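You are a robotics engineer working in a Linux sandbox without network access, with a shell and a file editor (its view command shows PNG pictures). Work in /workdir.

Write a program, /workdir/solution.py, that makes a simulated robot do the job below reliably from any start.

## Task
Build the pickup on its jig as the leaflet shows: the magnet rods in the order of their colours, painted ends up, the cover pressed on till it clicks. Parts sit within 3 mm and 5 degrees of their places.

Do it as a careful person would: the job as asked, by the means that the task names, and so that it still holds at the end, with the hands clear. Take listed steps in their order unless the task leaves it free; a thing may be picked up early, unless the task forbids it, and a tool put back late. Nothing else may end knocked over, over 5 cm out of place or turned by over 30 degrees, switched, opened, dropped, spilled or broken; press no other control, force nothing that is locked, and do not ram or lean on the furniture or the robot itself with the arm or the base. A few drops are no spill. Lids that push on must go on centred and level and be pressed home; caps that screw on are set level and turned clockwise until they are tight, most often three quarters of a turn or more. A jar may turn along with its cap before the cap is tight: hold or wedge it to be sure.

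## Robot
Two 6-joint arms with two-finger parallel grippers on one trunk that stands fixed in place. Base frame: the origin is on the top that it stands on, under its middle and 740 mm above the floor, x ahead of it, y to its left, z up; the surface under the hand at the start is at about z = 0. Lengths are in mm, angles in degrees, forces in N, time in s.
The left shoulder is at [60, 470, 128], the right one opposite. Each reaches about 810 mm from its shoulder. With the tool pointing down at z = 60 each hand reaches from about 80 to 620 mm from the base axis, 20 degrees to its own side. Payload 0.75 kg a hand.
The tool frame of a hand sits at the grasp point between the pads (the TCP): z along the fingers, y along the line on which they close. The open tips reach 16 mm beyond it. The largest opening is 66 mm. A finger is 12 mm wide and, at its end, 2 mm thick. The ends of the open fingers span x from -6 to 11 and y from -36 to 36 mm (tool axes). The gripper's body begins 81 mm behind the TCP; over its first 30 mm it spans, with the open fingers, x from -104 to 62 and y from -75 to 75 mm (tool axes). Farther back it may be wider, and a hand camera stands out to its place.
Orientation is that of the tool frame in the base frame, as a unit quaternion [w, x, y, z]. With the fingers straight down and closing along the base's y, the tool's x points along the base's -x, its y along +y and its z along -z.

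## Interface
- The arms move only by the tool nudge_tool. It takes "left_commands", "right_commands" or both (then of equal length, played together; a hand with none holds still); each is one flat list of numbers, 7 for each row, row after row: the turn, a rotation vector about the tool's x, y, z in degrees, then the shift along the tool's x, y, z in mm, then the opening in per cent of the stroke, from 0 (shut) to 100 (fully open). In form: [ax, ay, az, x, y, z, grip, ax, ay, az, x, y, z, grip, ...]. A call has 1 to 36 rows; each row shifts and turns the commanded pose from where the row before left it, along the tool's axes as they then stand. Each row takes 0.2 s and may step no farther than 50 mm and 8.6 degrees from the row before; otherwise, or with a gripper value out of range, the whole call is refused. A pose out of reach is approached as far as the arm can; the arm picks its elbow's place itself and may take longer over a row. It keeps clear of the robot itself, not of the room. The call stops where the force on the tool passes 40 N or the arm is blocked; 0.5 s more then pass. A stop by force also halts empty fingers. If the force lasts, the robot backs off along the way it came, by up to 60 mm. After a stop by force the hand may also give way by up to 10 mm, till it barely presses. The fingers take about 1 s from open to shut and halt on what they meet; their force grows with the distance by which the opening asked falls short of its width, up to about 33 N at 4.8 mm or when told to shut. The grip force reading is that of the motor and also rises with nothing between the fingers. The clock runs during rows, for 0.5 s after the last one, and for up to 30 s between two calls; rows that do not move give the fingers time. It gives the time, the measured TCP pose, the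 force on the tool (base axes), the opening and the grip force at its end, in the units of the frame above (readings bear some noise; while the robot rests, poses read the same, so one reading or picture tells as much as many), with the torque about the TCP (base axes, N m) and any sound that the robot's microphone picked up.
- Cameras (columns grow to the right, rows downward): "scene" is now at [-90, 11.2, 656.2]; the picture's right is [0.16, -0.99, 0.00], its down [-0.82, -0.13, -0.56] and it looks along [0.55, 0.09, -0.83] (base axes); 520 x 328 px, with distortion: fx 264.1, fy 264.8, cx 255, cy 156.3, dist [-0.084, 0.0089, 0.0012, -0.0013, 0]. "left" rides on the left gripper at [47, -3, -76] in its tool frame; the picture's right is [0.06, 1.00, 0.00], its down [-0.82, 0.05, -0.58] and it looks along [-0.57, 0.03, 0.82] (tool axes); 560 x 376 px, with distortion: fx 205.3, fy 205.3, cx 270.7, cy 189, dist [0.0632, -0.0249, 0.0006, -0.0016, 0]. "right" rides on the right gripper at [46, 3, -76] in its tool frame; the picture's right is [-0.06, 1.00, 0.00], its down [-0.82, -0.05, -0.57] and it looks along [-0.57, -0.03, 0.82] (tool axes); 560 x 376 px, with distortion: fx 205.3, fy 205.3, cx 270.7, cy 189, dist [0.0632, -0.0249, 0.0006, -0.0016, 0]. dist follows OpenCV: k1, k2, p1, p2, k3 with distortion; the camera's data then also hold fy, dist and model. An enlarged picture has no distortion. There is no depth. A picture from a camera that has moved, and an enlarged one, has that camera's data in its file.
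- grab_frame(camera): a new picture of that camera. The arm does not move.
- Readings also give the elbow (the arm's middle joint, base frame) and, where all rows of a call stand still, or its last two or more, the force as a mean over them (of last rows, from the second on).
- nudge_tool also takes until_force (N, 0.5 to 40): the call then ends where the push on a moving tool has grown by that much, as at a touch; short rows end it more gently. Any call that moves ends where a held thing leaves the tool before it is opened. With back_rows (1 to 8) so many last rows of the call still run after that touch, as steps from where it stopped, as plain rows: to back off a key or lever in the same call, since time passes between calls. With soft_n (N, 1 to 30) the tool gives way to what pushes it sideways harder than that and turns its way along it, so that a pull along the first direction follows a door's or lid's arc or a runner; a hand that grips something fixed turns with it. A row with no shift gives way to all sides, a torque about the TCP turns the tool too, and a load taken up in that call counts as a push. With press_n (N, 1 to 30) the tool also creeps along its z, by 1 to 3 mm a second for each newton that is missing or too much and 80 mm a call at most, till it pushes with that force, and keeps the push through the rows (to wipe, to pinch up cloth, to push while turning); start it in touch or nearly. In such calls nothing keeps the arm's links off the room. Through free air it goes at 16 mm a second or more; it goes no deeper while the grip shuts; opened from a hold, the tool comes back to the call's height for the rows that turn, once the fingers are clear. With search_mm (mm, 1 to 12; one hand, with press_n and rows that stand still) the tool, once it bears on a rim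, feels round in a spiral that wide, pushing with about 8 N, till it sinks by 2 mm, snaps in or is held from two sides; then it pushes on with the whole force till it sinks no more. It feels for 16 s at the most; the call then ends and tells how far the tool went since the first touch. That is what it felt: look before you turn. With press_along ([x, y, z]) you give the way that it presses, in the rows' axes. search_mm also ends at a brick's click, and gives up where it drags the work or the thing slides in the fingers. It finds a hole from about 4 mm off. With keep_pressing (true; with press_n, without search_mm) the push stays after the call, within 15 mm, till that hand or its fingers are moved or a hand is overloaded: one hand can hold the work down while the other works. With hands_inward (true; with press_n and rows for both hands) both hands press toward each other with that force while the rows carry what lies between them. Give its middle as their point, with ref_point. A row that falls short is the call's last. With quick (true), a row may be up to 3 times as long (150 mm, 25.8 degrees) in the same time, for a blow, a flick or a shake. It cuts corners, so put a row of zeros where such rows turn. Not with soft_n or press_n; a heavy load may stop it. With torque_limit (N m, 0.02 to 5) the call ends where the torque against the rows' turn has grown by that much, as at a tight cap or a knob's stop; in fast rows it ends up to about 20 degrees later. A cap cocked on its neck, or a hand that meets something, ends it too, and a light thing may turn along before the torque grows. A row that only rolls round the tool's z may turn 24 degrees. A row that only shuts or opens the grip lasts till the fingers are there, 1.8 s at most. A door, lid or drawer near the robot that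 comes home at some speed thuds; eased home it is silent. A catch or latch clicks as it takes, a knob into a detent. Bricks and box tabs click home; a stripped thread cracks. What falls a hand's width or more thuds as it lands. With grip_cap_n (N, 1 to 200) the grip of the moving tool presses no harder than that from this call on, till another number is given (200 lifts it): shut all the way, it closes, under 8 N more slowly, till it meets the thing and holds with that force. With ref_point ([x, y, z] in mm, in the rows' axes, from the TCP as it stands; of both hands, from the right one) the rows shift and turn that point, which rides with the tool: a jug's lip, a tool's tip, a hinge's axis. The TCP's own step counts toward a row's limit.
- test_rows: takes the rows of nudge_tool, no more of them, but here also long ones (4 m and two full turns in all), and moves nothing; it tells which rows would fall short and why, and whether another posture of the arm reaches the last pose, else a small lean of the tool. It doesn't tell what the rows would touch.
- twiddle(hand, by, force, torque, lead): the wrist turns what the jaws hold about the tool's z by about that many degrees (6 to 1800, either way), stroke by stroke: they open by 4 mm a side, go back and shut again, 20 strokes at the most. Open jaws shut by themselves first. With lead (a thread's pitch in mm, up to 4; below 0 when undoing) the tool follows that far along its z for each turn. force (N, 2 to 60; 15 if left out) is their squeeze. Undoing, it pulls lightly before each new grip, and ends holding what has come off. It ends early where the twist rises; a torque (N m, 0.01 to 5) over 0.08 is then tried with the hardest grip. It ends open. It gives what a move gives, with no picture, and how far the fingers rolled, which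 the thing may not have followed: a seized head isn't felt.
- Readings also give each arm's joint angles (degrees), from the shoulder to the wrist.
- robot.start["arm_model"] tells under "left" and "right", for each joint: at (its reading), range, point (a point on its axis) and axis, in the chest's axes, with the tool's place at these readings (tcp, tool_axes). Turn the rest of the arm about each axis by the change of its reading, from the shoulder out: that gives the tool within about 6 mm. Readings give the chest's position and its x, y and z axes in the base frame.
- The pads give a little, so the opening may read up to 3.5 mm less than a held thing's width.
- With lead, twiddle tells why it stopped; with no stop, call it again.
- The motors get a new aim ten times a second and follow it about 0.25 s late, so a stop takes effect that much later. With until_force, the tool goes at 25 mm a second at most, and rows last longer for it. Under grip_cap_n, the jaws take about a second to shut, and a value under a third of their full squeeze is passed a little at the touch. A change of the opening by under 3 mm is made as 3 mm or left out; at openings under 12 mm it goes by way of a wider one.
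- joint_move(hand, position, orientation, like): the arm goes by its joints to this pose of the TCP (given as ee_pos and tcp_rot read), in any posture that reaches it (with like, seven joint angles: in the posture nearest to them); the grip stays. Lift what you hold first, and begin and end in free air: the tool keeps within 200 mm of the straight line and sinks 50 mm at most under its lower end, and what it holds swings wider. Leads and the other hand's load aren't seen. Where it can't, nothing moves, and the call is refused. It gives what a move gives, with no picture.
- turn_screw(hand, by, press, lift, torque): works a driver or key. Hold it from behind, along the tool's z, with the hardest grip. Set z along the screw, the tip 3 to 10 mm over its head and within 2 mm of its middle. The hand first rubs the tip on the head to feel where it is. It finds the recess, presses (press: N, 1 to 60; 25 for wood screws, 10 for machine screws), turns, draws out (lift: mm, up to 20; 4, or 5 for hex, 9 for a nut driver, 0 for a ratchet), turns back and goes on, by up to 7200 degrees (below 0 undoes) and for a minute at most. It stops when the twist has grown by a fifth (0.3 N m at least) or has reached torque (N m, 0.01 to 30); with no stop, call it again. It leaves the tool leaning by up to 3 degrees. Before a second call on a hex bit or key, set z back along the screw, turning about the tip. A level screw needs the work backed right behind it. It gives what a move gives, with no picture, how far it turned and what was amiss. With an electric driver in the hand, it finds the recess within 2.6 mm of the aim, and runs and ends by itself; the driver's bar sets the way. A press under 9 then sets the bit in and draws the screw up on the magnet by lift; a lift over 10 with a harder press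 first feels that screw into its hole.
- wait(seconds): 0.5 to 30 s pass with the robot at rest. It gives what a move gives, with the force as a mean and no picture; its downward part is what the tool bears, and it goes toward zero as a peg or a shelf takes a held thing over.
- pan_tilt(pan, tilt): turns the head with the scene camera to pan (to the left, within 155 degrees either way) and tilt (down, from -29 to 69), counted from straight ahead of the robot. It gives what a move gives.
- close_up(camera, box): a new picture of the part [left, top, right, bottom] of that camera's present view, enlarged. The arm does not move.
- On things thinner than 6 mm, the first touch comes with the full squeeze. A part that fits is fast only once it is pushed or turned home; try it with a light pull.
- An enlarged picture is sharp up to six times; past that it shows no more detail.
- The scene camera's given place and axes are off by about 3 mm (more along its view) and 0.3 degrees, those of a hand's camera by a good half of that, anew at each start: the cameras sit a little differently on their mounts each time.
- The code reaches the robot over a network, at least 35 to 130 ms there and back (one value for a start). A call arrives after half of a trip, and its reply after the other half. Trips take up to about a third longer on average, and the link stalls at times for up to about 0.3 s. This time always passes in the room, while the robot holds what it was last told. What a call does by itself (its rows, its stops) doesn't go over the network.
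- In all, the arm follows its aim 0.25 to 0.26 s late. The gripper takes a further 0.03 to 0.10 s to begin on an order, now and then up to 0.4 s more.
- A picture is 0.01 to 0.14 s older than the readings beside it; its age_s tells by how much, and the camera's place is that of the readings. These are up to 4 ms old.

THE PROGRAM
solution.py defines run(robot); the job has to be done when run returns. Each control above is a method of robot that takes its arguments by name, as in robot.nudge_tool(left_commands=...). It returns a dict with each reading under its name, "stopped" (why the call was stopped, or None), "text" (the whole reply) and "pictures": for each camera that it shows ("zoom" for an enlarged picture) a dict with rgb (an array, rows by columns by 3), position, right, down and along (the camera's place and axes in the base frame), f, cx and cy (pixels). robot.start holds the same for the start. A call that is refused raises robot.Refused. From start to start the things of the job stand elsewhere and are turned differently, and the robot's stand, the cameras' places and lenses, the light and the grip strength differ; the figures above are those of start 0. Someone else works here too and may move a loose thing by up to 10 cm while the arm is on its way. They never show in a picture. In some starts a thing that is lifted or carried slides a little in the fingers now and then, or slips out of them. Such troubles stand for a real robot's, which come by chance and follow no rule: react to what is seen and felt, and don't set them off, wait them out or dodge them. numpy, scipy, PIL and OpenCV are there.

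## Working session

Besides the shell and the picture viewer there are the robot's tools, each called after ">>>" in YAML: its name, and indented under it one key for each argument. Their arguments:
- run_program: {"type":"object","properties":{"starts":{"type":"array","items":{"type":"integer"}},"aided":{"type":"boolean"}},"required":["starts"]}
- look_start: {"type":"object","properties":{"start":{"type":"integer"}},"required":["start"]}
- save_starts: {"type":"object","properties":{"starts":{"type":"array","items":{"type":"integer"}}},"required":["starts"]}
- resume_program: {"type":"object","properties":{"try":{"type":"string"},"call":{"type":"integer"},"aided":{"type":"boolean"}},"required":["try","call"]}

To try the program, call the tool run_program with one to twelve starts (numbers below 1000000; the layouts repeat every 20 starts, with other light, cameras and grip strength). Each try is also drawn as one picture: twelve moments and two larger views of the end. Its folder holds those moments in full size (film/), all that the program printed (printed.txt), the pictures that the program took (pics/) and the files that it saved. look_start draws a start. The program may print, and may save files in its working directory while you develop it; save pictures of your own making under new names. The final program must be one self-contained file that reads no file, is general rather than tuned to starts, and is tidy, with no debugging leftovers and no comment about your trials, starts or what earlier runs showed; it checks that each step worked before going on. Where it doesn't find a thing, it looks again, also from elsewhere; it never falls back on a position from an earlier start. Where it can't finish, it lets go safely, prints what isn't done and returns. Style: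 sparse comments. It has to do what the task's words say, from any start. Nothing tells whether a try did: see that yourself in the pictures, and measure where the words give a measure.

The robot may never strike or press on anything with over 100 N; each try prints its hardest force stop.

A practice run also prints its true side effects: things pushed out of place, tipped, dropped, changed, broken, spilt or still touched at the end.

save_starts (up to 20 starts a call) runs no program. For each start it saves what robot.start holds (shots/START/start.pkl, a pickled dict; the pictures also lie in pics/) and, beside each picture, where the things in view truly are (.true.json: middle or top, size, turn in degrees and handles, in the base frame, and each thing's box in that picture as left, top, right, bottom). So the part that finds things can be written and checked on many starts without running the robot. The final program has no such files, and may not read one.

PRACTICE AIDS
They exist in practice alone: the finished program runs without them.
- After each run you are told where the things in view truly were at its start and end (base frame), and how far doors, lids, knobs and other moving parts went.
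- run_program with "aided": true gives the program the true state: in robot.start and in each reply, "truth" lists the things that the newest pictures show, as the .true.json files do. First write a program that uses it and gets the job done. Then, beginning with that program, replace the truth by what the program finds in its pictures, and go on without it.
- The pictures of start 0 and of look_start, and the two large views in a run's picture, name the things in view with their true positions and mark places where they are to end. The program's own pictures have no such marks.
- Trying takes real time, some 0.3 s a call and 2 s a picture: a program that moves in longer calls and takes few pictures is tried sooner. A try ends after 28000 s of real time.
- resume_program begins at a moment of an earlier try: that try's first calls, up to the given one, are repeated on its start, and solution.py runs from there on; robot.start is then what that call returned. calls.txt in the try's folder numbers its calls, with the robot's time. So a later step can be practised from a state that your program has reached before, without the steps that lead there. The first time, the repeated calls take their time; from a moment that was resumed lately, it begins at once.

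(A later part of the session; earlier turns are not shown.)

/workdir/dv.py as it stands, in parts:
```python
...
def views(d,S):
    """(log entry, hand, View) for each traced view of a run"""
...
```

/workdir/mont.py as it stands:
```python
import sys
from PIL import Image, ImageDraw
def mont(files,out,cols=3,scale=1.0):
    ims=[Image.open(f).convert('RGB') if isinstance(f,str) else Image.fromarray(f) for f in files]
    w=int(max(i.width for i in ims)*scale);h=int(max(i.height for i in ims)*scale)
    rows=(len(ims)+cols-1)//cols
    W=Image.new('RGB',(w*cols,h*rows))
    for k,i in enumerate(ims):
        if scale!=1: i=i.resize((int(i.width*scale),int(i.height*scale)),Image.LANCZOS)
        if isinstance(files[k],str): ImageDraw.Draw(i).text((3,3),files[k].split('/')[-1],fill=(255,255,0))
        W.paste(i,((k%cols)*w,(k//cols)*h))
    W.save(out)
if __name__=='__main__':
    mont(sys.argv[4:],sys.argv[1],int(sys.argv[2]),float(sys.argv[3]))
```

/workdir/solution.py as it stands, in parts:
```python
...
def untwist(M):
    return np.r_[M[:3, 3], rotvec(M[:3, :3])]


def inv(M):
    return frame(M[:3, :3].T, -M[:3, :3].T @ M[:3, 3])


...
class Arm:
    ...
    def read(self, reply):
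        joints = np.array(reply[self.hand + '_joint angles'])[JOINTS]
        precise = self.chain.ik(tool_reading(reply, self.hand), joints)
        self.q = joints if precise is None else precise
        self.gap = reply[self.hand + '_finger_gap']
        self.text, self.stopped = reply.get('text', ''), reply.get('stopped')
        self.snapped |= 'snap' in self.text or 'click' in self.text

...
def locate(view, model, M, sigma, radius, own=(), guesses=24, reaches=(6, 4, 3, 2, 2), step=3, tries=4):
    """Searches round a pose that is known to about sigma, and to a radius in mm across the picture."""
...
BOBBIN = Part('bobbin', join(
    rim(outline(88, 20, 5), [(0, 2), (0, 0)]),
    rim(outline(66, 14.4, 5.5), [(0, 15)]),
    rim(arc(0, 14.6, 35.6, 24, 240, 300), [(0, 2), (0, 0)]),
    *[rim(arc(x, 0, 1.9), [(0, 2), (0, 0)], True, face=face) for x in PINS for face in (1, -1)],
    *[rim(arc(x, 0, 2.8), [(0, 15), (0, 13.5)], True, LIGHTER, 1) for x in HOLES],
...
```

```bash
cd /workdir && cat src/a_geo.py src/b_arm.py
```

```text
"""Builds a single-coil pickup on its jig: plate, bobbin, six magnet rods, cover.

The head's camera reads the leaflet and finds the parts. Each arm is calibrated on the jig, and its
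camera fits edge models to guide every grasp and insertion and to check the result.
"""
import collections
import itertools

import cv2
import numpy as np
from scipy.optimize import least_squares
from scipy.spatial.transform import Rotation
from scipy.stats import theilslopes


# ---------------------------------------------------------------- geometry (mm, degrees)

def rot(v):
    return cv2.Rodrigues(np.radians(np.asarray(v, float)))[0]


def rotvec(R):
    return Rotation.from_matrix(R).as_rotvec(degrees=True)


def frame(R=np.eye(3), p=(0, 0, 0)):
    M = np.eye(4)
    M[:3, :3], M[:3, 3] = R, p
    return M


def shift(x=0., y=0., z=0.):
    return frame(p=(x, y, z))


def turn(x=0., y=0., z=0.):
    return frame(rot((x, y, z)))


def twist(v):
    return frame(rot(v[3:]), v[:3])


def untwist(M):
    return np.r_[M[:3, 3], rotvec(M[:3, :3])]


def inv(M):
    return frame(M[:3, :3].T, -M[:3, :3].T @ M[:3, 3])


def at(M, P):
    return np.asarray(P, float) @ M[:3, :3].T + M[:3, 3]


def norm(v):
    return np.linalg.norm(v, axis=-1)


def unit(v):
    return v / np.maximum(norm(v), 1e-9)[..., None]


def heading(M):
    return np.degrees(np.arctan2(M[1, 0], M[0, 0]))


def lean(M):
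    return np.degrees(np.arccos(np.clip(M[2, 2], -1, 1)))


def box_corners(low, high):
    return np.array(list(itertools.product(*zip(low, high))))


class Failed(Exception):
    pass


# ---------------------------------------------------------------- arms

JOINTS = [0, 1, 3, 4, 5, 6]                       # the third reading is no joint
FINGER = np.array([[18.3, 22.3, -31.6], [8.8, 1.7, 15.8], [8.8, 0, 15.8], [-1.2, 0, 15.8], [-26.8, 7, -56.6]])
TIP = np.array([3.8, 0, 15.8])                    # middle of the fingertips in the tool frame
STROKE = 66.
LEAD = np.array([[-.3, -.3, -1.2, 0, -.2, -.3],    # aim less position of a joint that runs backward
                 [.3, -.3, -.05, .1, .1, .35]])    # and forward
STILL = np.array([.04, .04, .08, .02, .02, .1])   # smaller steps are not worth taking
SHOULDER = np.eye(6)[1]
CARRY = 85.                                       # height of the fingertips on their way
ELBOW_ROOM = 495.                                 # how far the elbows may stand out sideways


class Chain:
    def __init__(self, start, hand):
        model = start['arm_model'][hand]
        chest = frame(np.array(start['chest axes']).T, start['chest position'])
        self.zero = np.array(model['at'])[JOINTS]
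        self.range = np.array(model['range'])[JOINTS]
        self.points = at(chest, np.array(model['point'])[JOINTS])
        self.axes = unit(np.array(model['axis'])[JOINTS] @ chest[:3, :3].T)
        self.tool = frame(rot(rotvec(chest[:3, :3] @ np.array(model['tool_axes']).T)), at(chest, model['tcp']))

    def walk(self, q):
        M, points, axes = np.eye(4), [], []
        for p, a, angle in zip(self.points, self.axes, q - self.zero):
            points.append(at(M, p))
            axes.append(M[:3, :3] @ a)
            R = rot(a * angle)
            M = M @ frame(R, p - R @ p)
        return M @ self.tool, np.array(points), np.array(axes)

    def fk(self, q):
        return self.walk(q)[0]

    def jacobian(self, q, point=(0, 0, 0)):
        M, points, axes = self.walk(q)
        return M, np.vstack([np.radians(np.cross(axes, at(M, point) - points).T), axes.T])

    def ik(self, goal, q):
        for _ in range(30):
            M, J = self.jacobian(q)
            error = np.r_[goal[:3, 3] - M[:3, 3], rotvec(goal[:3, :3] @ M[:3, :3].T)]
            if np.abs(error).max() < 1e-3:
                return q
            step = np.linalg.lstsq(J, error, rcond=None)[0]
            q = q + step * min(1, 15 / np.abs(step).max())
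        return None

    def posture(self, goal):
        q = np.array([self.zero[0], 10, 75, 0, 95, 0.])
        bearing = [np.angle(complex(*(M[:2, 3] - self.points[0, :2])), deg=True) for M in (self.fk(q), goal)]
        q[0] += (bearing[1] - bearing[0]) * self.axes[0, 2]
        M, _, axes = self.walk(q)
        q[5] += (heading(goal) - heading(M)) * np.sign(axes[5, 2])
        q = self.ik(goal, q)
        if q is None:
            return None
        q[5] = (q[5] + 180) % 360 - 180
        return q if q[2] > 15 and ((q > self.range[:, 0] + 2) & (q < self.range[:, 1] - 2)).all() else None


def tool_reading(reply, hand):
    return frame(Rotation.from_quat(np.roll(reply[hand + '_tcp_rot'], -1)).as_matrix(), reply[hand + '_ee_pos'])


class Arm:
    """One arm. Poses given to it and by it are true ones; self.q and self.aim are in the motors' own terms."""

    def __init__(self, robot, hand):
        self.robot, self.hand = robot, hand
        self.side = 1 if hand == 'left' else -1
        self.chain = Chain(robot.start, hand)
        self.base = self.chain.points[0, :2]
        self.rest = shift(300, self.side * 330, 230) @ turn(z=180 - self.side * 30) @ turn(x=180)
        self.offset = np.zeros(6)
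        self.lens = robot.start['pictures'][hand]
        self.mount = inv(tool_reading(robot.start, hand)) @ View(self.lens).cam
        self.learned = np.zeros((2, 6))
        self.opening = STROKE                     # goes out with the next move
        self.jig = None                           # the jig as this arm's camera places it
        self.snapped = False
        self.read(robot.start)
        self.aim, self.adrift = self.q.copy(), True

    def read(self, reply):
        joints = np.array(reply[self.hand + '_joint angles'])[JOINTS]
        precise = self.chain.ik(tool_reading(reply, self.hand), joints)
        self.q = joints if precise is None else precise
        self.gap = reply[self.hand + '_finger_gap']
        self.text, self.stopped = reply.get('text', ''), reply.get('stopped')
        self.snapped |= 'snap' in self.text or 'click' in self.text

    def pose(self):
        return self.chain.fk(self.q + self.offset)

    def strain(self, goal):
        """How awkward a pose is for the arm; infinite if it can't take it."""
        q = self.chain.posture(goal)
        if q is None or q[2] < 21 or np.abs(q - self.offset)[[3, 5]].max() > 172:
            return np.inf
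        if self.side * self.chain.walk(q)[1][2, 1] > ELBOW_ROOM:
            return np.inf
        return (np.maximum([(45 - q[2]) / 12, (50 - q[4]) / 12, (abs(q[5]) - 150) / 10], 0) ** 2).sum()

    def hover(self, goal, height):
        """A pose that high over the goal, drawn in or out as far as the arm needs."""
        outward = unit(goal[:2, 3] - self.base)
        for distance in sorted(range(-90, 91, 5), key=abs):
            pose = shift(*outward * distance, height) @ goal
            if self.strain(pose) < np.inf:
                return pose
        raise Failed(f'a pose is out of the {self.hand} arm\'s reach')

    def anchor(self, goal):
        """An absolute move in free air, after which the commanded pose is known exactly."""
        q = self.chain.posture(goal) - self.offset
        reading = self.chain.fk(q)
        try:
            self.read(self.robot.joint_move(
                hand=self.hand, position=reading[:3, 3].tolist(), like=np.insert(q, 2, 0).tolist(),
                orientation=np.roll(Rotation.from_matrix(reading[:3, :3]).as_quat(), 1).tolist()))
        except self.robot.Refused:
            return self.move(goal, 12)
        self.aim, self.adrift = (self.q.copy(), True) if self.stopped else (q, False)

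    def play(self, aims, **options):
        """Sends joint aims as rows; False if the arm was stopped on the way."""
        steps, previous = [], self.aim
        for q in aims:
            step = untwist(inv(self.chain.fk(previous)) @ self.chain.fk(q))
            count = int(max(norm(step[:3]) / 44, norm(step[3:]) / 7.8)) + 1
            steps += [previous + (q - previous) * (k + 1) / count for k in range(count)]
            previous = q
        for first in range(0, len(steps), 36):
            poses = [self.chain.fk(q) for q in [self.aim] + steps[first:first + 36]]
            rows = [[*np.roll(untwist(inv(a) @ b), 3), self.opening / STROKE * 100] for a, b in zip(poses, poses[1:])]
            self.read(self.robot.nudge_tool(**{self.hand + '_commands': np.ravel(rows).tolist()}, **options))
            self.aim = steps[first:first + 36][-1]
            if self.stopped or 'out of reach' in self.text or 'press_n' in options:
                self.aim, self.adrift = self.q.copy(), True
                return False
        return True

    def lead(self, q):
        points = self.chain.walk(q)[1]
        lead = LEAD + self.learned
        lead[0, 1] -= norm(points[[2, 4], :2] - self.base) @ [.002, .0027]   # friction grows with the load
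        return lead

    def follow(self, path, joints=range(6), rest=None, free=True):
        """Runs joints along a path with a lead for friction, then eases their motors so that nothing creeps."""
        start, used = self.q, np.isin(np.arange(6), joints)
        rest = self.aim if rest is None else rest
        aims, way, mark = [], np.zeros(6), start
        for q in path:
            moved = np.abs(q - mark) > STILL
            way, mark = np.where(moved, np.sign(q - mark), way), np.where(moved, q, mark)
            lead = self.lead(q)
            aims.append(np.where(used, q + lead.mean(0) + way * (lead[1] - lead[0]) / 2, rest))
        done = self.play(aims + [aims[-1]] * 2 + [np.where(used, path[-1] + lead.mean(0), rest)])
        if done and free and not self.adrift:
            miss = np.clip(path[-1] - self.q, -.6, .6) * used * (np.abs(self.q - start) > 3 * STILL) * (way != 0)
            self.learned += np.where(way == np.array([[-1], [1]]), 1, .4) * miss * [.4, .5, .35, .2, .2, .4]
        return done

    def path_to(self, goal, step):
        start, end = self.q + self.offset, self.chain.posture(goal)
        if end is None:
            raise Failed(f'a pose is out of the {self.hand} arm\'s reach')
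        origin = self.pose()[:3, 3]
        count = int(max(norm(goal[:3, 3] - origin) / step, np.abs(end - start).max() / 7)) + 1
        path = []
        for s in (np.arange(count) + 1) / count:
            seed = start + s * (end - start)
            pose = self.chain.fk(seed)
            point = origin + s * (goal[:3, 3] - origin)
            if norm((goal[:3, 3] - origin)[:2]) > 60:     # a swing round the shoulder keeps the elbow in
                point[:2] = pose[:2, 3]
            q = self.chain.ik(frame(pose[:3, :3], point), seed)
            path.append((seed if q is None or q[2] < 20 else q) - self.offset)
        return path

    def move(self, goal, step=25., free=True):
        self.follow(self.path_to(goal, step), free=free)
        if self.stopped:
            raise Failed(f'the {self.hand} arm was stopped ({self.stopped})')

    def rise(self, height=CARRY, step=8.):
        tool = self.pose()
        climb = height - at(tool, TIP)[2]
        if climb > 30:
            self.move(self.hover(tool, 18), step / 2, free=False)
        if climb > 3:
            self.move(self.hover(tool, climb), step * 1.5)
        if self.adrift:
            self.anchor(self.hover(tool, max(climb, 0)))

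    def travel(self, goal, height):
        self.rise()
        self.move(self.hover(goal, max(CARRY - at(goal, TIP)[2], height + 3)))
        self.move(self.hover(goal, height), 14)

    def above(self, goal, point, height):
        """The pose from which the shoulder alone lowers a point of the tool by that height to the goal."""
        q = self.chain.posture(goal)
        if q is None:
            raise Failed(f'a pose is out of the {self.hand} arm\'s reach')
        return self.chain.fk(q + SHOULDER * height / self.chain.jacobian(q, point)[1][2, 1])

    def correction(self, goal, point):
        """Steps of shoulder and wrist that bring a point of the tool to its goal, and the sideways miss they mend."""
        M, J = self.chain.jacobian(self.q + self.offset, point)
        error = np.r_[at(goal, point) - at(M, point), rotvec(goal[:3, :3] @ M[:3, :3].T)[2]]
        step = np.zeros(6)
        step[[1, 3, 4, 5]] = np.linalg.solve(J[np.ix_([0, 1, 2, 5], [1, 3, 4, 5])], error)
        return step, J[:2, 3:] @ step[3:], J[2, 1]

    def trim(self, goal, point, height, within, yaw_within):
        """Brings a point of the tool over its goal with the wrist, which has the least friction."""
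        for _ in range(4):
            step, miss, rate = self.correction(goal, point)
            off = abs(step[1] * rate + height)
            trace('trim', miss, -step[1] * rate, step[5])
            if norm(miss) < within and off < max(1., .4 * height) and abs(step[5]) < yaw_within:
                return
            if norm(miss) > 3.5:
                self.move(self.above(goal, point, height), 8)
                continue
            rest = self.aim + .7 * step * [0, 0, 0, 1, 1, 0]
            joints = [1] * int(off > max(.8, .35 * height)) + [5] * int(abs(step[5]) > .6 * yaw_within)
            if joints:
                self.follow([self.q + step + SHOULDER * height / rate], joints, rest)
            else:
                self.play([rest])

    def lower(self, goal, point, beyond):
        step, _, rate = self.correction(goal, point)
        drop = step[1] - beyond / rate
        count = int(abs(drop * rate) / 1.5) + 1
        self.follow([self.q + SHOULDER * drop * (k + 1) / count for k in range(count)], [1], free=False)

    def relax(self):
        self.play([self.q + self.lead(self.q).mean(0)] * 2)

    def press(self, force, rows):
        self.play([self.aim] * rows, press_n=force, press_along=(-self.pose()[2, :3]).tolist())

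    def grip(self, opening):
        self.opening = opening
        self.play([self.aim] * 3)

    def look(self, points, margin):
        box = zoom_box(self.lens, at(inv(self.pose() @ self.mount), points), margin)
        view = View(self.robot.close_up(camera=self.hand, box=box)['pictures']['zoom'])
        view.tool = self.pose()
        view.cam = view.tool @ self.mount
        view.hide_fingers(view.tool, self.gap)
        return view


def zoom_box(lens, points, margin):
    """The box of a camera's picture that holds points given in its own axes, with a margin in mm."""
    size = np.array(lens['rgb'].shape[1::-1], float)
    points = np.atleast_2d(points)
    depth = np.maximum(points[:, 2:], 20.)
    uv = np.clip(points[:, :2] / depth, -2, 2) * lens['f'] + [lens['cx'], lens['cy']]
    pad = margin * lens['f'] / depth
    low, high = np.clip((uv - pad).min(0), 0, size), np.clip((uv + pad).max(0), 0, size)
    half = size / 2 * max(((high - low) / size).max(), 1 / 6)
    middle = np.clip((low + high) / 2, half, size - half)
    return np.r_[middle - half, middle + half].tolist()
```

```bash
cd /workdir && cat src/c_vis.py; python3 mont.py /tmp/m1.png 3 1 runs/028_start18/o0122_fallen_bobbin.jpg runs/028_start18/o0141_see_bobbin.jpg runs/028_start18/o0181_fallen_bobbin.jpg runs/028_start18/o0210_fallen_bobbin.jpg runs/028_start18/o0083_check_bobbin.jpg runs/028_start18/o0110_survey_bobbin.jpg
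```

```text
# ---------------------------------------------------------------- edge models

ANY, LIGHTER, WARMER = np.array([[0, 0, 0, 0], [.58, .58, .58, 0], [0, 0, 0, 1]])   # looks of an edge's outer side


def outline(length, width, radius, counts=(24, 6, 4), centre=(0, 0)):
    points, normals = [], []
    for side in (1, -1):
        for t in (np.arange(counts[0]) + .5) / counts[0] * 2 - 1:
            points.append([t * (length / 2 - radius - .5), side * width / 2])
            normals.append([0, side])
        for t in (np.arange(counts[1]) + .5) / max(counts[1], 1) * 2 - 1:
            points.append([side * length / 2, t * max(width / 2 - radius - .5, .3)])
            normals.append([side, 0])
    for d in arc(0, 0, 1, 4 * counts[2])[1]:
        points.append(np.sign(d) * [length / 2 - radius, width / 2 - radius] + radius * d)
        normals.append(d)
    return np.array(points) + centre, np.array(normals, float)


def arc(x, y, radius, count=16, start=0., end=360.):
    a = np.radians(start + (np.arange(count) + .5) / max(count, 1) * (end - start))
    normals = np.c_[np.cos(a), np.sin(a)]
    return normals * radius + [x, y], normals


def rim(curve, profile, hole=False, outside=ANY, face=0):
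    """Edge samples of a plane curve swept along a profile of (offset, z); the outermost one in the picture counts.
    With face 1 or -1 they show only from above or from below."""
    points, normals = curve
    count = len(points)
    profile = (list(profile) + [profile[-1]] * 4)[:4]
    out = np.c_[normals, np.zeros(count)]
    return dict(P=np.stack([np.c_[points + normals * o, np.full(count, z)] for o, z in profile], 1), N=out,
                T=np.cross([0, 0, 1], out), side=np.full(count, -1 if hole else 1),
                outside=np.tile(outside, (count, 1)), face=np.full(count, face))


def line(a, b, count, out, outside=ANY):
    a, b = np.array(a, float), np.array(b, float)
    points = a + (b - a) * ((np.arange(count) + .5) / count)[:, None]
    return dict(P=np.repeat(points[:, None], 4, 1), N=np.tile(np.array(out, float), (count, 1)),
                T=np.tile(unit(b - a), (count, 1)), side=np.ones(count), outside=np.tile(outside, (count, 1)),
                face=np.zeros(count))


def join(*models):
    return {key: np.concatenate([m[key] for m in models]) for key in models[0]}


def finger_corners(gap, side):
    return (FINGER + [0, gap / 2, 0]) * [1, side, 1]


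def finger_model(gap):
    edges = []
    for side in (1, -1):
        outer, edge, front, back, heel = finger_corners(gap, side)
        edges += [line(front + .1 * (back - front), back - .1 * (back - front), 10, (0, -side, 0), LIGHTER),
                  line(back + .03 * (heel - back), back + .5 * (heel - back), 14, (0, -side, 0), LIGHTER),
                  line(edge + .03 * (outer - edge), edge + .5 * (outer - edge), 14, (1, 0, 0), LIGHTER)]
    return join(*edges)


# ---------------------------------------------------------------- pictures

class View:
    def __init__(self, picture):
        self.rgb, self.f = picture['rgb'], picture['f']
        self.centre = np.array([picture['cx'], picture['cy']])
        if picture.get('dist') is not None:
            lens = np.array([[self.f, 0, picture['cx']], [0, picture['fy'], picture['cy']], [0, 0, 1]])
            square = lens.copy()
            square[1, 1] = self.f
            self.rgb = cv2.undistort(self.rgb, lens, np.array(picture['dist'], float), None, square)
        U, _, V = np.linalg.svd(np.array([picture[k] for k in ('right', 'down', 'along')], float).T)
        self.cam = frame(U @ V, picture['position'])
        self.img = cv2.GaussianBlur(self.rgb.astype(np.float32), (0, 0), .7)
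        self.layers = np.dstack([self.img, 60 * np.log((self.img[..., 0] + 8) / (self.img[..., 2] + 8))])
        self.size = np.array(self.rgb.shape[1::-1])
        self.hidden = np.zeros(self.rgb.shape[:2], np.uint8)
        self.blocks = []

    def project(self, P):
        Q = at(inv(self.cam), P)
        return Q[..., :2] / np.maximum(Q[..., 2:], 1.) * self.f + self.centre

    def ray(self, uv):
        d = (np.asarray(uv, float) - self.centre) / self.f
        return np.concatenate([d, np.ones(d.shape[:-1] + (1,))], -1) @ self.cam[:3, :3].T

    def on_plane(self, uv, z):
        d = self.ray(uv)
        return self.cam[:3, 3] + d * (z - self.cam[2, 3]) / np.minimum(d[..., 2:], -1e-3)

    def scale(self, P):
        return self.f / np.maximum(at(inv(self.cam), P)[..., 2], 1.)

    def sample(self, uv, img=None):
        uv = uv.astype(np.float32)
        return cv2.remap(self.img if img is None else img, uv[..., 0], uv[..., 1], cv2.INTER_CUBIC,
                         borderMode=cv2.BORDER_REPLICATE)

    def hide_fingers(self, tool, gap):
        for side in (1, -1):
            uv = self.project(at(tool, finger_corners(gap, side)))
            far = [uv[4] + 20 * (uv[4] - uv[3]), uv[0] + 20 * (uv[0] - uv[1])]
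            cv2.fillPoly(self.hidden, [np.vstack([uv, far]).round().astype(np.int32)], 1)
        self.hidden = cv2.dilate(self.hidden, np.ones((7, 7), np.uint8))

    def shows(self, uv):
        ij = np.clip(uv, 0, self.size - 1).astype(int)
        return ((uv > 3) & (uv < self.size - 4)).all(-1) & (self.hidden[ij[..., 1], ij[..., 0]] == 0)

    def blocked(self, P, blocks):
        behind = np.zeros(len(P), bool)
        for M, low, high in blocks:
            eye = at(inv(M), self.cam[:3, 3])
            d = at(inv(M), P) - eye + 1e-9
            t = np.sort([(np.array(low) - eye) / d, (np.array(high) - eye) / d], axis=0)
            enter, leave = t[0].max(1), t[1].min(1)
            behind |= (enter < leave) & (enter > 0) & (enter < .99)
        return behind

    def layout(self, model, M, own=()):
        """Where the model's edges should lie: model points, pixels, normals, visibility."""
        P = at(M, model['P'])
        uv = self.project(P)
        along = self.project(P[:, 0] + .1 * model['T'] @ M[:3, :3].T) - uv[:, 0]
        out = self.project(P[:, 0] + .1 * model['N'] @ M[:3, :3].T) - uv[:, 0]
        n = unit(np.c_[along[:, 1], -along[:, 0]])
        n *= np.where((n * out).sum(1) < 0, -1, 1)[:, None]
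        pick = np.arange(len(n)), np.argmax((uv * n[:, None]).sum(2) * model['side'][:, None], 1)
        seen = self.shows(uv[pick]) & ~self.blocked(P[pick], self.blocks + [(M, *box) for box in own])
        facing = model['face'] * (unit(self.cam[:3, 3] - P[pick]) @ M[:3, 2]) >= .25 * np.abs(model['face'])
        return model['P'][pick], uv[pick], n, seen & facing

    def edges(self, uv, n, outside, reach):
        s = np.arange(-reach - 1, reach + 1.01, .5)
        profile = self.sample(uv[:, None] + s[None, :, None] * n[:, None], self.layers)
        step, s = profile[:, 2:] - profile[:, :-2], s[1:-1]
        power = np.where(outside.any(1)[:, None], (step * outside[:, None]).sum(2), norm(step[..., :3]))
        k = np.clip(np.argmax(power * np.exp(-.5 * (s / reach) ** 2), 1), 1, len(s) - 2)
        a, b, c = (power[np.arange(len(k)), k + d] for d in (-1, 0, 1))
        found = (b >= a) & (b >= c) & (b > 2.5)
        return np.where(found, s[k] + .25 * (a - c) / np.minimum(a - 2 * b + c, -1e-6), 0), found


def fit(view, model, M, sigma, own=(), reaches=(8, 6, 4, 3, 2, 2), prior=None):
    """Moves the pose till the model's edges lie on the picture's; gives the share of edges that agree."""
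    prior = M if prior is None else prior
    stiffness = 1 / np.array(sigma, float) ** 2
    for reach in reaches:
        P, uv, n, seen = view.layout(model, M, own)
        d, found = view.edges(uv, n, model['outside'], reach)
        use = seen & found
        P, target, n = P[use], (uv + d[:, None] * n)[use], n[use]
        for _ in range(4):
            C = inv(view.cam) @ M
            Q = at(C, P)
            r = ((target - view.project(at(M, P))) * n).sum(1)
            g = np.c_[n, -(n * Q[:, :2]).sum(1) / Q[:, 2]] * (view.f / Q[:, 2:]) @ C[:3, :3]
            J = np.c_[g, np.radians(np.cross(P, g))]
            w = 1 / (1 + (r / max(.5, reach / 4)) ** 2) ** 2
            M = M @ twist(np.linalg.solve(J.T @ (J * w[:, None]) + np.diag(stiffness),
                                          J.T @ (w * r) + stiffness * untwist(inv(M) @ prior)))
    return M, (np.abs(r) < 1).sum() / max(seen.sum(), .2 * len(seen))


def slide(view, model, poses, radius, own=(), step=3):
    """Slides each candidate pose across the picture to where the edge directions match best; the best come first."""
    small = cv2.GaussianBlur(view.img, (0, 0), step * .5)[::step, ::step]
    gx, gy = (cv2.Sobel(small, cv2.CV_32F, *d, scale=.125) for d in ((1, 0), (0, 1)))
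    energy = ((gx * gx + gy * gy).sum(2) + 25) * (1 + 99. * view.hidden[::step, ::step])
    r = max(int(radius / step), 1)
    a, b = (np.pad(cv2.GaussianBlur(x.sum(2) / energy, (0, 0), .8), 2 * r + 1)
            for x in (gx * gx - gy * gy, 2 * gx * gy))
    found = []
    for M in poses:
        _, uv, n, seen = view.layout(model, M, own)
        score = np.zeros((2 * r + 1, 2 * r + 1))
        for (i, j), (nx, ny) in zip((uv[seen] / step).round().astype(int) + r + 1, n[seen]):
            window = np.s_[j:j + 2 * r + 1, i:i + 2 * r + 1]
            score += (nx * nx - ny * ny) * a[window] + 2 * nx * ny * b[window]
        j, i = np.unravel_index(score.argmax(), score.shape)
        offset = view.cam[:3, :2] @ [i - r, j - r] * step / view.scale(M[:3, 3])
        found.append((score[j, i], shift(*offset) @ M))
    return [M for _, M in sorted(found, key=lambda pair: -pair[0])]


def best(fits):
    return max(fits, key=lambda pair: pair[1])


def locate(view, model, M, sigma, radius, own=(), guesses=24, reaches=(6, 4, 3, 2, 2), step=3, tries=4):
    """Searches round a pose that is known to about sigma, and to a radius in mm across the picture."""
    ray = unit(at(inv(M), view.cam[:3, 3]))
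    scatter = np.random.default_rng(0).uniform(-1, 1, (guesses, 4)) * np.r_[sigma[2], sigma[3:]]
    poses = [M] + [M @ twist(np.r_[ray * s[0], s[1:]]) for s in scatter]
    starts = slide(view, model, poses, radius * view.scale(M[:3, 3]), own, step)[:tries]
    return best(fit(view, model, start, sigma, own, reaches, M) for start in starts)
```

View /tmp/m1.png

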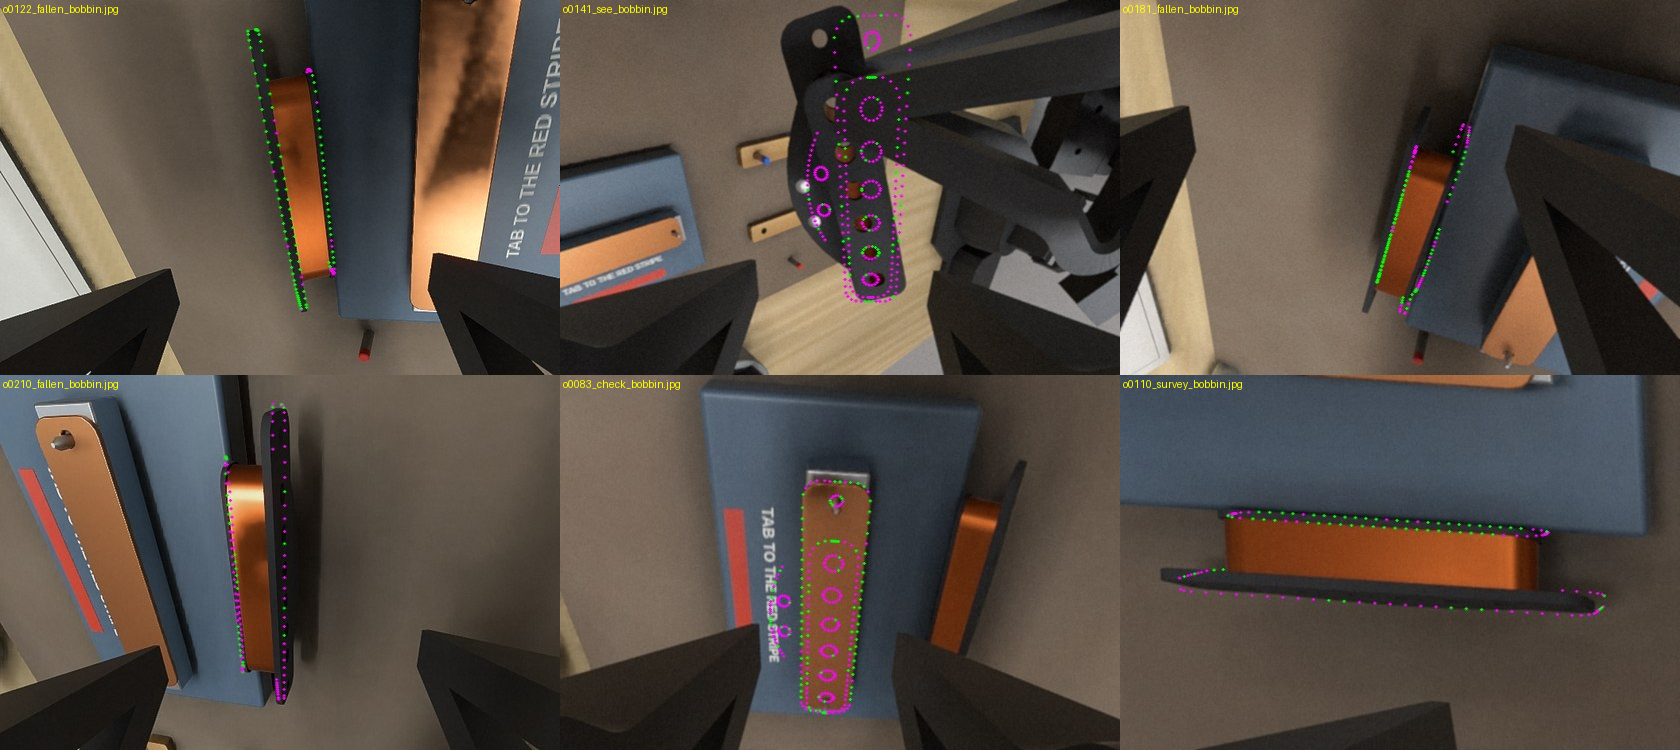

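```bash
cd /workdir && cat src/dev.py; cat rep.py; cat fr4.py | head -60; grep -n "see\|HANDOVER" runs/028_start18/say.txt | head -30
```

```text
# ---------------------------------------------------------------- dev only
import pickle, traceback, os
np.set_printoptions(precision=2, suppress=True, linewidth=200)
LOG = []
class Spy:
    def __init__(s, robot):
        s.r, s.start, s.Refused, s.n, s.t = robot, robot.start, robot.Refused, 0, 0.
        s.last = robot.start
    def __getattr__(s, name):
        f = getattr(s.r, name)
        def g(**k):
            s.n += 1
            r = f(**k)
            s.t = r.get('time_s', s.t); s.last = r
            LOG.append(dict(kind='call', n=s.n, name=name, args=k, reply={a: b for a, b in r.items() if a != 'pictures'}))
            extra = [l for l in r.get('text', '').split('\n') if l and not l.startswith(('left_', 'right_', 'chest', 'head', 'time_s', 'left joints', 'right joints'))]
            if (extra and name not in ('close_up', 'grab_frame')) or r.get('stopped'): say('   !!', name, r.get('stopped'), ' | '.join(extra)[:400])
            return r
        return g
SPY = OUT = None
def say(*a):
    print('[%d %.0fs]' % (SPY.n, SPY.t), *[round(float(x), 2) if isinstance(x, (float, np.floating)) else x for x in a], file=OUT, flush=True)
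def note(tag, **k):
    LOG.append(dict(kind=tag, n=SPY.n, **k))
def snap(tag, v, *items):
    im = v.rgb.copy()
    for model, M, own in items:
        P, uv, n, seen = v.layout(model, M, own); d, f = v.edges(uv, n, model['outside'], 2)
        for p, s, ok in zip(uv, seen, f & (np.abs(d) < 1)):
            if s: cv2.circle(im, tuple(int(round(x * 16)) for x in p), 14, (0, 255, 0) if ok else (255, 0, 255), -1, cv2.LINE_AA, 4)
    cv2.imwrite('o%04d_%s.jpg' % (SPY.n, tag), im[..., ::-1], [cv2.IMWRITE_JPEG_QUALITY, 88])
    note('view', name=tag, cam=v.cam, tool=getattr(v, 'tool', None), poses=[i[1] for i in items], blocks=v.blocks)
def trace(tag, *a):
    if a and isinstance(a[0], View):
        v, part, M, F, q = a
        say(tag, part.name, untwist(inv(M) @ F), q)
        snap(tag + '_' + part.name.split()[0], v, (part.edges, F, part.own))
        LOG[-1].update(prior=M, part=part.name, hidden=np.packbits(v.hidden))
    else:
        say(tag, *a)
        if tag.isupper(): print(SPY.n, tag, *[round(float(x), 1) if isinstance(x, (float, np.floating)) else np.round(x, 1) if isinstance(x, np.ndarray) else x for x in a], file=BRIEF, flush=True)
def truth(name):
    return [t for t in SPY.last.get('truth') or [] if name in t['name']]
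_run = run
def run(robot):
    global SPY, OUT, BRIEF
    BRIEF = open('brief.txt', 'w')
    OUT = open('say.txt', 'w')
    SPY = Spy(robot)
    try:
        _run(SPY)
        print('END', SPY.n, SPY.t, file=BRIEF, flush=True)
    except Exception:
        say(traceback.format_exc()); print(traceback.format_exc()[-300:])
    finally:
        pickle.dump(LOG, open('log.pkl', 'wb'))
import sys,glob,re
import numpy as np
pk={}
for d in sorted(glob.glob(sys.argv[1]+'_start*')):
    b=open(d+'/brief.txt').read().split('\n');s=open(d+'/say.txt').read().split('\n')
    seq=''
    for l in b:
        w=l.split()
        if len(w)<2: continue
        if w[1]=='PLAN': seq+=' '+w[2][:2]+':'
        if w[1]=='PECK': seq+='.'
        if w[1]=='PRESS': seq+='P' if 'True' in l else 'p'
        if w[1]=='FAILED': seq+=' [%s %s]'%(w[0],' '.join(w[2:])[:70])
        if w[1].isupper() and w[1] not in('PLAN','PECK','PRESS','FAILED','CHECK','SURVEY'): seq+=' <%s %s>'%(w[0],' '.join(w[1:])[:40])
        if w[0]=='END': seq+=' END '+w[2]
    print(d[5:],seq,open(d+'/printed.txt').read().strip()[-200:])
    for l in s:
        if '] held' in l:
            v=[float(x) for x in l.split('[')[2].split(']')[0].split()]
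            if sum(x*x for x in v[:3])>float(sys.argv[2] if len(sys.argv)>2 else 2.2)**2: print('      ',l)
        if '!!' in l and 'heard: snap' not in l: print('      ',l[:200])
from fr1 import *
rows=[]
for run in ('012_start12','010_start12','010_start11','010_start0','010_start10'):
    try: L=pickle.load(open(f'runs/{run}/log.pkl','rb'))
    except Exception as e: continue
    K=Kin(L[0],'right');ims=[]
    for tag in ('r1','r0'):
        R=[r for r in L if r['tag']==tag];m=np.array([est(K,r,'right') for r in R]);x=np.arange(len(m))
        tip=np.array([np.array(r['right_ee_pos'])+qR(r['right_tcp_rot'])[:,2]*26 for r in R])
        _,_,P,X=K.fk(m[0],True);d=tip-P[1];rho=np.linalg.norm(d,axis=1)
        ims+=[plot(x,rho-rho[0],tag+' rho',300,200),plot(x,d@X[1]-d[0]@X[1],'tang',300,200),plot(x,m[:,4],'q5',300,200)]
    rows.append(np.hstack(ims))
cv2.imwrite('pics/m.png',np.vstack(rows))
20:[35 32s] see plate [-0.85 -1.06 -1.33 -0.06  0.63 -0.38] 0.78
21:[37 35s] see plate [ 0.47  0.34  0.41  0.06 -0.39 -0.08] 0.69
24:[40 39s] see plate [-0.1  -0.11  0.71  0.02  0.17 -0.1 ] 0.74
42:[60 68s] see bobbin [ 2.02 -0.85 -0.34 -0.27  0.22 -0.31] 0.7
43:[62 71s] see bobbin [-0.14  0.11 -0.   -0.2  -0.58 -0.05] 0.69
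46:[65 75s] see bobbin [-0.17  0.3   0.13  0.09  0.38 -0.  ] 0.72
74:[114 121s] see bobbin [ 5.09 -2.11  3.8   0.21  0.26  0.45] 0.26
86:[135 175s] HANDOVER 1.7 [  0.    68.88 166.3 ] [56.28  7.06 97.07 33.17 38.62 38.53] [  54.01    7.77   96.35   44.3    51.85 -150.96]
87:[141 193s] see bobbin [-0.71  6.62 -3.74  2.07 -1.92  5.07] 0.21
100:[173 236s] see bobbin [-2.75  8.61  2.64 -3.62  1.85 -5.12] 0.28
112:[202 286s] see bobbin [-11.47   6.57  -3.41  -3.32   4.94   0.52] 0.26
124:[231 337s] see bobbin [  0.96 -10.56   5.09   0.01  -0.35  -3.12] 0.29
```

```bash
cd /workdir && cat ff.py | head -50; ls runs/028_start18/pics | sed -n 1,8p; ls runs/028_start18/pics | wc -l; grep -l HANDOVER runs/*/brief.txt; grep -A3 HANDOVER runs/02[2-8]*/say.txt | grep "see bob"
```

```text
from dv import *
import solution as S, time, multiprocessing as mp
from sv1 import fakes
TR=[];S.trace=lambda *a:TR.append(a)
def one(d):
    out=[];L,P=run_data(d);F=fakes(d)
    sv=S.Survey(S.Head(F[0],56),350,None,[])
    done=set()
    for e,h,v in views(d,S):
        if not e['name'].startswith('see') or e['part'] not in('bobbin','cover'): continue
        T=[x for x in L if x['kind']=='truth' and x['n']<e['n'] and e['part'] in x['truth']['name']]
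        if not T or T[-1]['n'] in done or e['n']-T[-1]['n']>16: continue
        t=T[-1]['truth'];done.add(T[-1]['n'])
        if t['tilt']<3 and len(sys.argv)<3: continue
        part=dict(bobbin=S.BOBBIN,cover=S.COVER)[e['part']];t0=time.time()
        C=[]
        for M,q in S.find_fallen(v,part,e['prior']):
            pts=S.at(M,part.solids.reshape(-1,3)*[.8,.6,1]);sunk=(sv.ground(pts)-pts[:,2]).max()
            C.append((M,q,S.likeness(v,part,M),sunk))
        C.sort(key=lambda c:-c[1]*min(c[2]/.7,1)/(1+(max(c[3]-4,0)/8)**2));M,q=C[0][:2]
        im=cv2.resize(overlay(v,part.edges,M,part.own),(448,300));cv2.putText(im,'%s/%d %.2f'%(d[14:],e['n'],q),(5,20),0,.7,(255,255,0),2)
        out.append((f"{d[9:]} {e['n']} {e['part']} tilt {t['tilt']} off {(S.at(M,part.middle)-t['centre']).round()} "+' '.join('%.0f:%.2f*%.2f/%.0f'%(S.lean(c[0]),*c[1:]) for c in C[:4])+f" {time.time()-t0:.0f}s",im))
    return out
if __name__=='__main__':
    cv2.setNumThreads(1)
    R=sum(mp.Pool(2).map(one,sorted(glob.glob(sys.argv[1]))),[])
    for r in R: print(r[0])
    ims=[r[1] for r in R];pickle.dump(ims,open('/tmp/ff.pkl','wb'))
    ims=ims[::max(1,len(ims)//12)][:16];ims+=[0*ims[0]]*(-len(ims)%4)
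    cv2.imwrite('/tmp/a.png',np.vstack([np.hstack(ims[i:i+4]) for i in range(0,len(ims),4)])[...,::-1])
000_left.json
000_left.png
000_right.json
000_right.png
000_scene.json
000_scene.png
004_scene.json
004_scene.png
244
runs/022_start15/brief.txt
runs/022_start17/brief.txt
runs/022_start4/brief.txt
runs/022_start9/brief.txt
runs/023_start15/brief.txt
runs/023_start17/brief.txt
runs/023_start18/brief.txt
runs/023_start2/brief.txt
runs/028_start13/brief.txt
runs/028_start15/brief.txt
runs/028_start18/brief.txt
runs/022_start15/say.txt-[135 220s] see bobbin [ 1.87 -1.48 -1.09  7.99  0.23 -0.78] 0.42
runs/022_start15/say.txt-[223 412s] see bobbin [-0.64  6.59 -2.4   2.3  -0.57 -2.17] 0.7
runs/022_start15/say.txt-[225 414s] see bobbin [ 0.06 -0.04  0.32  0.06 -0.85 -0.09] 0.65
runs/022_start15/say.txt-[227 417s] see bobbin [-0.17  0.31  0.32 -0.1   0.33  0.1 ] 0.62
runs/022_start17/say.txt-[154 233s] see bobbin [-0.53  2.23  6.26  0.28 -2.84  1.28] 0.61
runs/022_start17/say.txt-[156 235s] see bobbin [-0.4   0.43 -0.38 -0.13  0.07  0.17] 0.62
runs/022_start17/say.txt-[158 238s] see bobbin [-0.2  -0.58 -1.05 -0.98 -0.49 -0.2 ] 0.58
runs/023_start15/say.txt-[127 195s] see bobbin [-0.4   1.56 -3.67 31.41  2.1  -3.22] 0.54
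runs/023_start15/say.txt-[129 200s] see bobbin [ 0.03 -0.53  3.22  0.85 -0.66  1.22] 0.73
runs/023_start17/say.txt-[141 207s] see bobbin [ 1.19 -2.01  4.8   0.72  0.26 -4.11] 0.69
runs/023_start17/say.txt-[143 209s] see bobbin [0.17 0.22 0.02 0.39 2.23 0.01] 0.65
runs/023_start18/say.txt-[126 177s] see bobbin [-0.13  2.71  3.16 -0.67  0.51  0.22] 0.63
runs/023_start18/say.txt-[128 179s] see bobbin [ 0.08  0.04  0.6   0.34 -1.43  0.2 ] 0.63
runs/023_start2/say.txt-[165 266s] see bobbin [ 0.16 -5.54  1.11 -1.55 -1.59 -0.41] 0.73
runs/023_start2/say.txt-[167 268s] see bobbin [-0.12  0.22  0.03 -0.37  0.51  0.08] 0.7
runs/028_start13/say.txt-[124 170s] see bobbin [-1.38 -0.25  4.62  1.09 -0.45 -0.49] 0.66
runs/028_start13/say.txt-[126 172s] see bobbin [ 0.11 -0.08  0.41  0.14 -0.37 -0.04] 0.62
runs/028_start15/say.txt-[165 271s] see bobbin [-1.    2.54 -0.03  7.79 -0.51 -0.73] 0.71
runs/028_start15/say.txt-[167 274s] see bobbin [-0.11  0.63 -0.6  -0.59  0.21 -0.21] 0.69
runs/028_start18/say.txt-[141 193s] see bobbin [-0.71  6.62 -3.74  2.07 -1.92  5.07] 0.21
```

```bash
cd /workdir && cat dv.py; sed -n 74,100p runs/028_start18/say.txt
```

```text
import pickle,json,glob,sys
import numpy as np, cv2
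np.set_printoptions(precision=2,suppress=True,linewidth=200)
def load(*names):
    g={}
    exec(''.join(open(f'src/{n}').read() for n in names),g);return g
def pic(path):
    p=json.load(open(path.replace('.png','.json')));p['rgb']=cv2.imread(path)[...,::-1].copy();return p
def qR(q):
    from scipy.spatial.transform import Rotation as Rot
    return Rot.from_quat([q[1],q[2],q[3],q[0]]).as_matrix()
def overlay(v,model,M,own=(),k=1,im=None):
    P,uv,n,seen=v.layout(model,M,own);d,f=v.edges(uv,n,model['outside'],2)
    if im is None: im=cv2.resize(v.rgb,None,fx=k,fy=k,interpolation=cv2.INTER_CUBIC)
    for p,s,ok in zip(uv,seen,f&(np.abs(d)<1)):
        if s: cv2.circle(im,tuple(int(round(x*16)) for x in ((p+.5)*k-.5)),16,(0,255,0) if ok else (255,0,255),-1,cv2.LINE_AA,4)
    return im
from mont import mont
def run_data(d):
    """log entries and a map from my call number to picture file"""
    L=pickle.load(open(d+'/log.pkl','rb'))
    files=sorted((f for f in glob.glob(d+'/pics/*.png') if '/000_' not in f),key=lambda f:int(f.split('/')[-1].split('_')[0]))
    ns=[e['n'] for e in L if e['kind']=='call' and e['name'] in('close_up','grab_frame')]
    return L,dict(zip(ns,files))
def views(d,S):
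    """(log entry, hand, View) for each traced view of a run"""
    L,P=run_data(d);cam={e['n']:e['args']['camera'] for e in L if e['kind']=='call' and e['name'] in('close_up','grab_frame')}
    for e in L:
        if e['kind']=='view' and e['n'] in P:
            v=S.View(pic(P[e['n']]));v.cam=e['cam'];v.tool=e['tool'];v.blocks=e['blocks']
            if 'hidden' in e: v.hidden=np.unpackbits(e['hidden'])[:v.hidden.size].reshape(v.hidden.shape)
            yield e,cam[e['n']],v
[114 121s] see bobbin [ 5.09 -2.11  3.8   0.21  0.26  0.45] 0.26
[122 132s] fallen bobbin [  4.12  -0.37  16.69 114.55   0.79  -0.26] 0.53
[122 132s] fallen bobbin [  4.12  -0.37  16.69 114.55   0.79  -0.26] 0.53
[122 132s] FALLEN [227.23  44.79  18.03] 115:0.53 112:0.48 106:0.20 75:0.19 67:0.16 75:0.13
[122 132s] REPLAN 114.55 40.12 [-23.99   3.94  -0.84]
[127 164s] trim [ 0.93 -1.26] 1.46 0.01
[128 165s] trim [0.73 1.11] -0.63 0.03
[129 166s] trim [0.73 1.14] -0.42 0.03
[130 166s] trim [ 0.02 -2.07] -0.27 -0.01
[131 167s] grasp miss [-1.54  0.21  0.2   0.46 -0.26  0.02] 4.57
[133 170s] gap 16.2
[133 170s] depth 1.29
[135 175s] HANDOVER 1.7 [  0.    68.88 166.3 ] [56.28  7.06 97.07 33.17 38.62 38.53] [  54.01    7.77   96.35   44.3    51.85 -150.96]
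[141 193s] see bobbin [-0.71  6.62 -3.74  2.07 -1.92  5.07] 0.21
[144 203s] FAILED the bobbin is not where it was
[144 203s] PUTBACK bobbin
[146 210s] trim [0.67 3.62] 16.44 -0.01
[147 211s] trim [-0.61 -0.76] 13.94 0.03
[148 212s] trim [-0.32  0.18] 13.92 0.01
[166 226s] headjig jig [-0.1  -0.81 -0.63  0.    0.   -0.17] 0.62
[167 226s] survey bobbin [-4.76 -3.09 -2.33  0.    0.   -0.64] 0.27
[168 226s] survey bobbin [  -3.58   -3.68    5.86  -39.51   92.03 -149.22] 0.32
[169 226s] survey cover [ 7.23 -5.96  5.82 -0.01  0.01 -0.25] 0.85
[169 226s] SURVEY bob[231, 45, 9] cov[329, 263, 0] red[206, 124, 9] red[100, -104, 9] yel[76, -199, 9] yel[53, 210, 0] blu[202, -75, 9] blu[141, -171, 9]
[170 226s] TRUTH wound bobbin [223.0, 39.0, 25.0] -92.0 87
[170 226s] PLAN bobbin [230.9   45.37   9.  ] 0.0 39.14 left [-23.99   3.94  -0.84]
[173 236s] see bobbin [-2.75  8.61  2.64 -3.62  1.85 -5.12] 0.28
```

```bash
cd /workdir && cat > ho.py <<'E'
from dv import *
import solution as S, time, multiprocessing as mp
S.trace=lambda *a:None
def one(d):
    ns=[int(l.split()[0]) for l in open(d+'/brief.txt') if 'HANDOVER' in l]
    out=[]
    for e,h,v in views(d,S):
        if e['name']=='see_bobbin' and ns and ns[0]<e['n']<ns[0]+10:
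            ns.pop(0);s=f"{d} {e['n']}"
            for sig,rad,g in (((10,10,8,25,10,6),14,200),((10,10,8,25,12,18),14,200),((10,10,8,25,12,18),16,400),((12,12,10,30,15,20),18,600)):
                t=time.time();M,q=S.locate(v,S.BOBBIN.edges,e['prior'],sig,rad,S.BOBBIN.own,g)
                s+=f"\n    {S.untwist(S.inv(e['prior'])@M)} {q:.2f} {time.time()-t:.1f}"
            out.append(s)
    return out
if __name__=='__main__':
    cv2.setNumThreads(1)
    D=[f[:-10] for f in sorted(glob.glob('runs/02[238]*/brief.txt')) if 'HANDOVER' in open(f).read()]
    for r in sum(mp.Pool(2).map(one,D),[]): print(r)
E
python3 ho.py
```

```text
runs/022_start15 135
    [ 1.86  2.58 -0.83 24.39  0.41 -0.65] 0.68 0.6
    [ 1.85  2.59 -0.7  24.46  0.63 -0.67] 0.70 0.6
    [ 1.85  2.59 -0.7  24.46  0.63 -0.67] 0.70 1.2
    [ 1.86  2.59 -0.81 24.39  0.41 -0.66] 0.70 1.9
runs/022_start15 223
    [-0.58  6.59 -2.01  2.44 -1.14 -2.17] 0.69 0.7
    [-0.57  6.6  -1.97  2.47 -1.15 -2.16] 0.70 0.6
    [-0.57  6.6  -1.97  2.47 -1.15 -2.16] 0.70 1.2
    [-0.57  6.59 -1.98  2.46 -1.17 -2.16] 0.67 1.8
runs/022_start17 154
    [-0.51  2.22  6.28  0.23 -2.85  1.27] 0.63 0.6
    [-0.51  2.21  6.23  0.19 -2.91  1.24] 0.63 0.6
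    [-0.51  2.21  6.23  0.19 -2.91  1.24] 0.63 1.2
    [-0.52  2.22  6.25  0.24 -2.91  1.27] 0.62 1.8
runs/023_start15 127
    [-0.4   1.56 -3.67 31.41  2.1  -3.22] 0.54 0.7
    [ 0.82  0.53 -1.99 27.9   0.68 -2.41] 0.44 0.6
    [ 0.82  0.53 -1.99 27.9   0.68 -2.41] 0.44 1.3
    [ 0.82  1.73 -1.38 32.23  0.83 -2.41] 0.71 1.9
runs/023_start17 141
    [ 1.19 -2.01  4.8   0.72  0.26 -4.11] 0.69 0.6
    [ 1.17 -2.01  4.77  0.7   0.27 -4.12] 0.69 0.6
    [ 1.17 -2.01  4.77  0.7   0.27 -4.12] 0.69 1.2
    [ 1.17 -2.01  4.76  0.69  0.27 -4.12] 0.70 1.7
runs/023_start18 126
    [-0.13  2.71  3.16 -0.67  0.51  0.22] 0.63 0.6
    [-0.2   2.72  3.38 -0.52  0.75  0.21] 0.63 0.6
    [-0.13  2.71  3.19 -0.64  0.6   0.22] 0.62 1.3
    [-0.12  2.72  3.14 -0.67  0.78  0.27] 0.62 1.8
runs/023_start2 165
    [ 0.16 -5.54  1.11 -1.55 -1.59 -0.41] 0.73 0.6
    [ 0.15 -5.55  1.07 -1.6  -1.57 -0.42] 0.71 0.6
    [ 0.15 -5.55  1.07 -1.6  -1.57 -0.42] 0.71 1.2
    [ 0.16 -5.55  1.09 -1.6  -1.57 -0.44] 0.71 1.8
runs/028_start13 124
    [-1.38 -0.25  4.62  1.09 -0.45 -0.49] 0.66 0.6
    [-1.53 -0.24  4.96  1.21  1.37 -0.46] 0.67 0.6
    [-1.52 -0.24  4.94  1.19  1.36 -0.45] 0.68 1.2
    [-1.54 -0.25  4.97  1.17  1.4  -0.47] 0.67 1.8
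runs/028_start15 165
    [-1.    2.54 -0.03  7.79 -0.51 -0.73] 0.71 0.6
    [-0.89  2.58  0.27  7.99 -0.71 -0.69] 0.72 0.6
    [-0.99  2.54  0.01  7.8  -0.58 -0.73] 0.72 1.3
    [-1.43  2.48 -0.89  7.45 -0.2  -0.8 ] 0.71 1.8
runs/028_start18 141
    [-0.71  6.62 -3.74  2.07 -1.92  5.07] 0.21 0.6
    [-2.68  1.58  1.22 -3.41  1.01 17.52] 0.59 0.6
    [-2.68  1.58  1.22 -3.41  1.01 17.52] 0.59 1.2
    [-2.81  1.6   1.46 -3.28  1.06 17.48] 0.56 1.8
```

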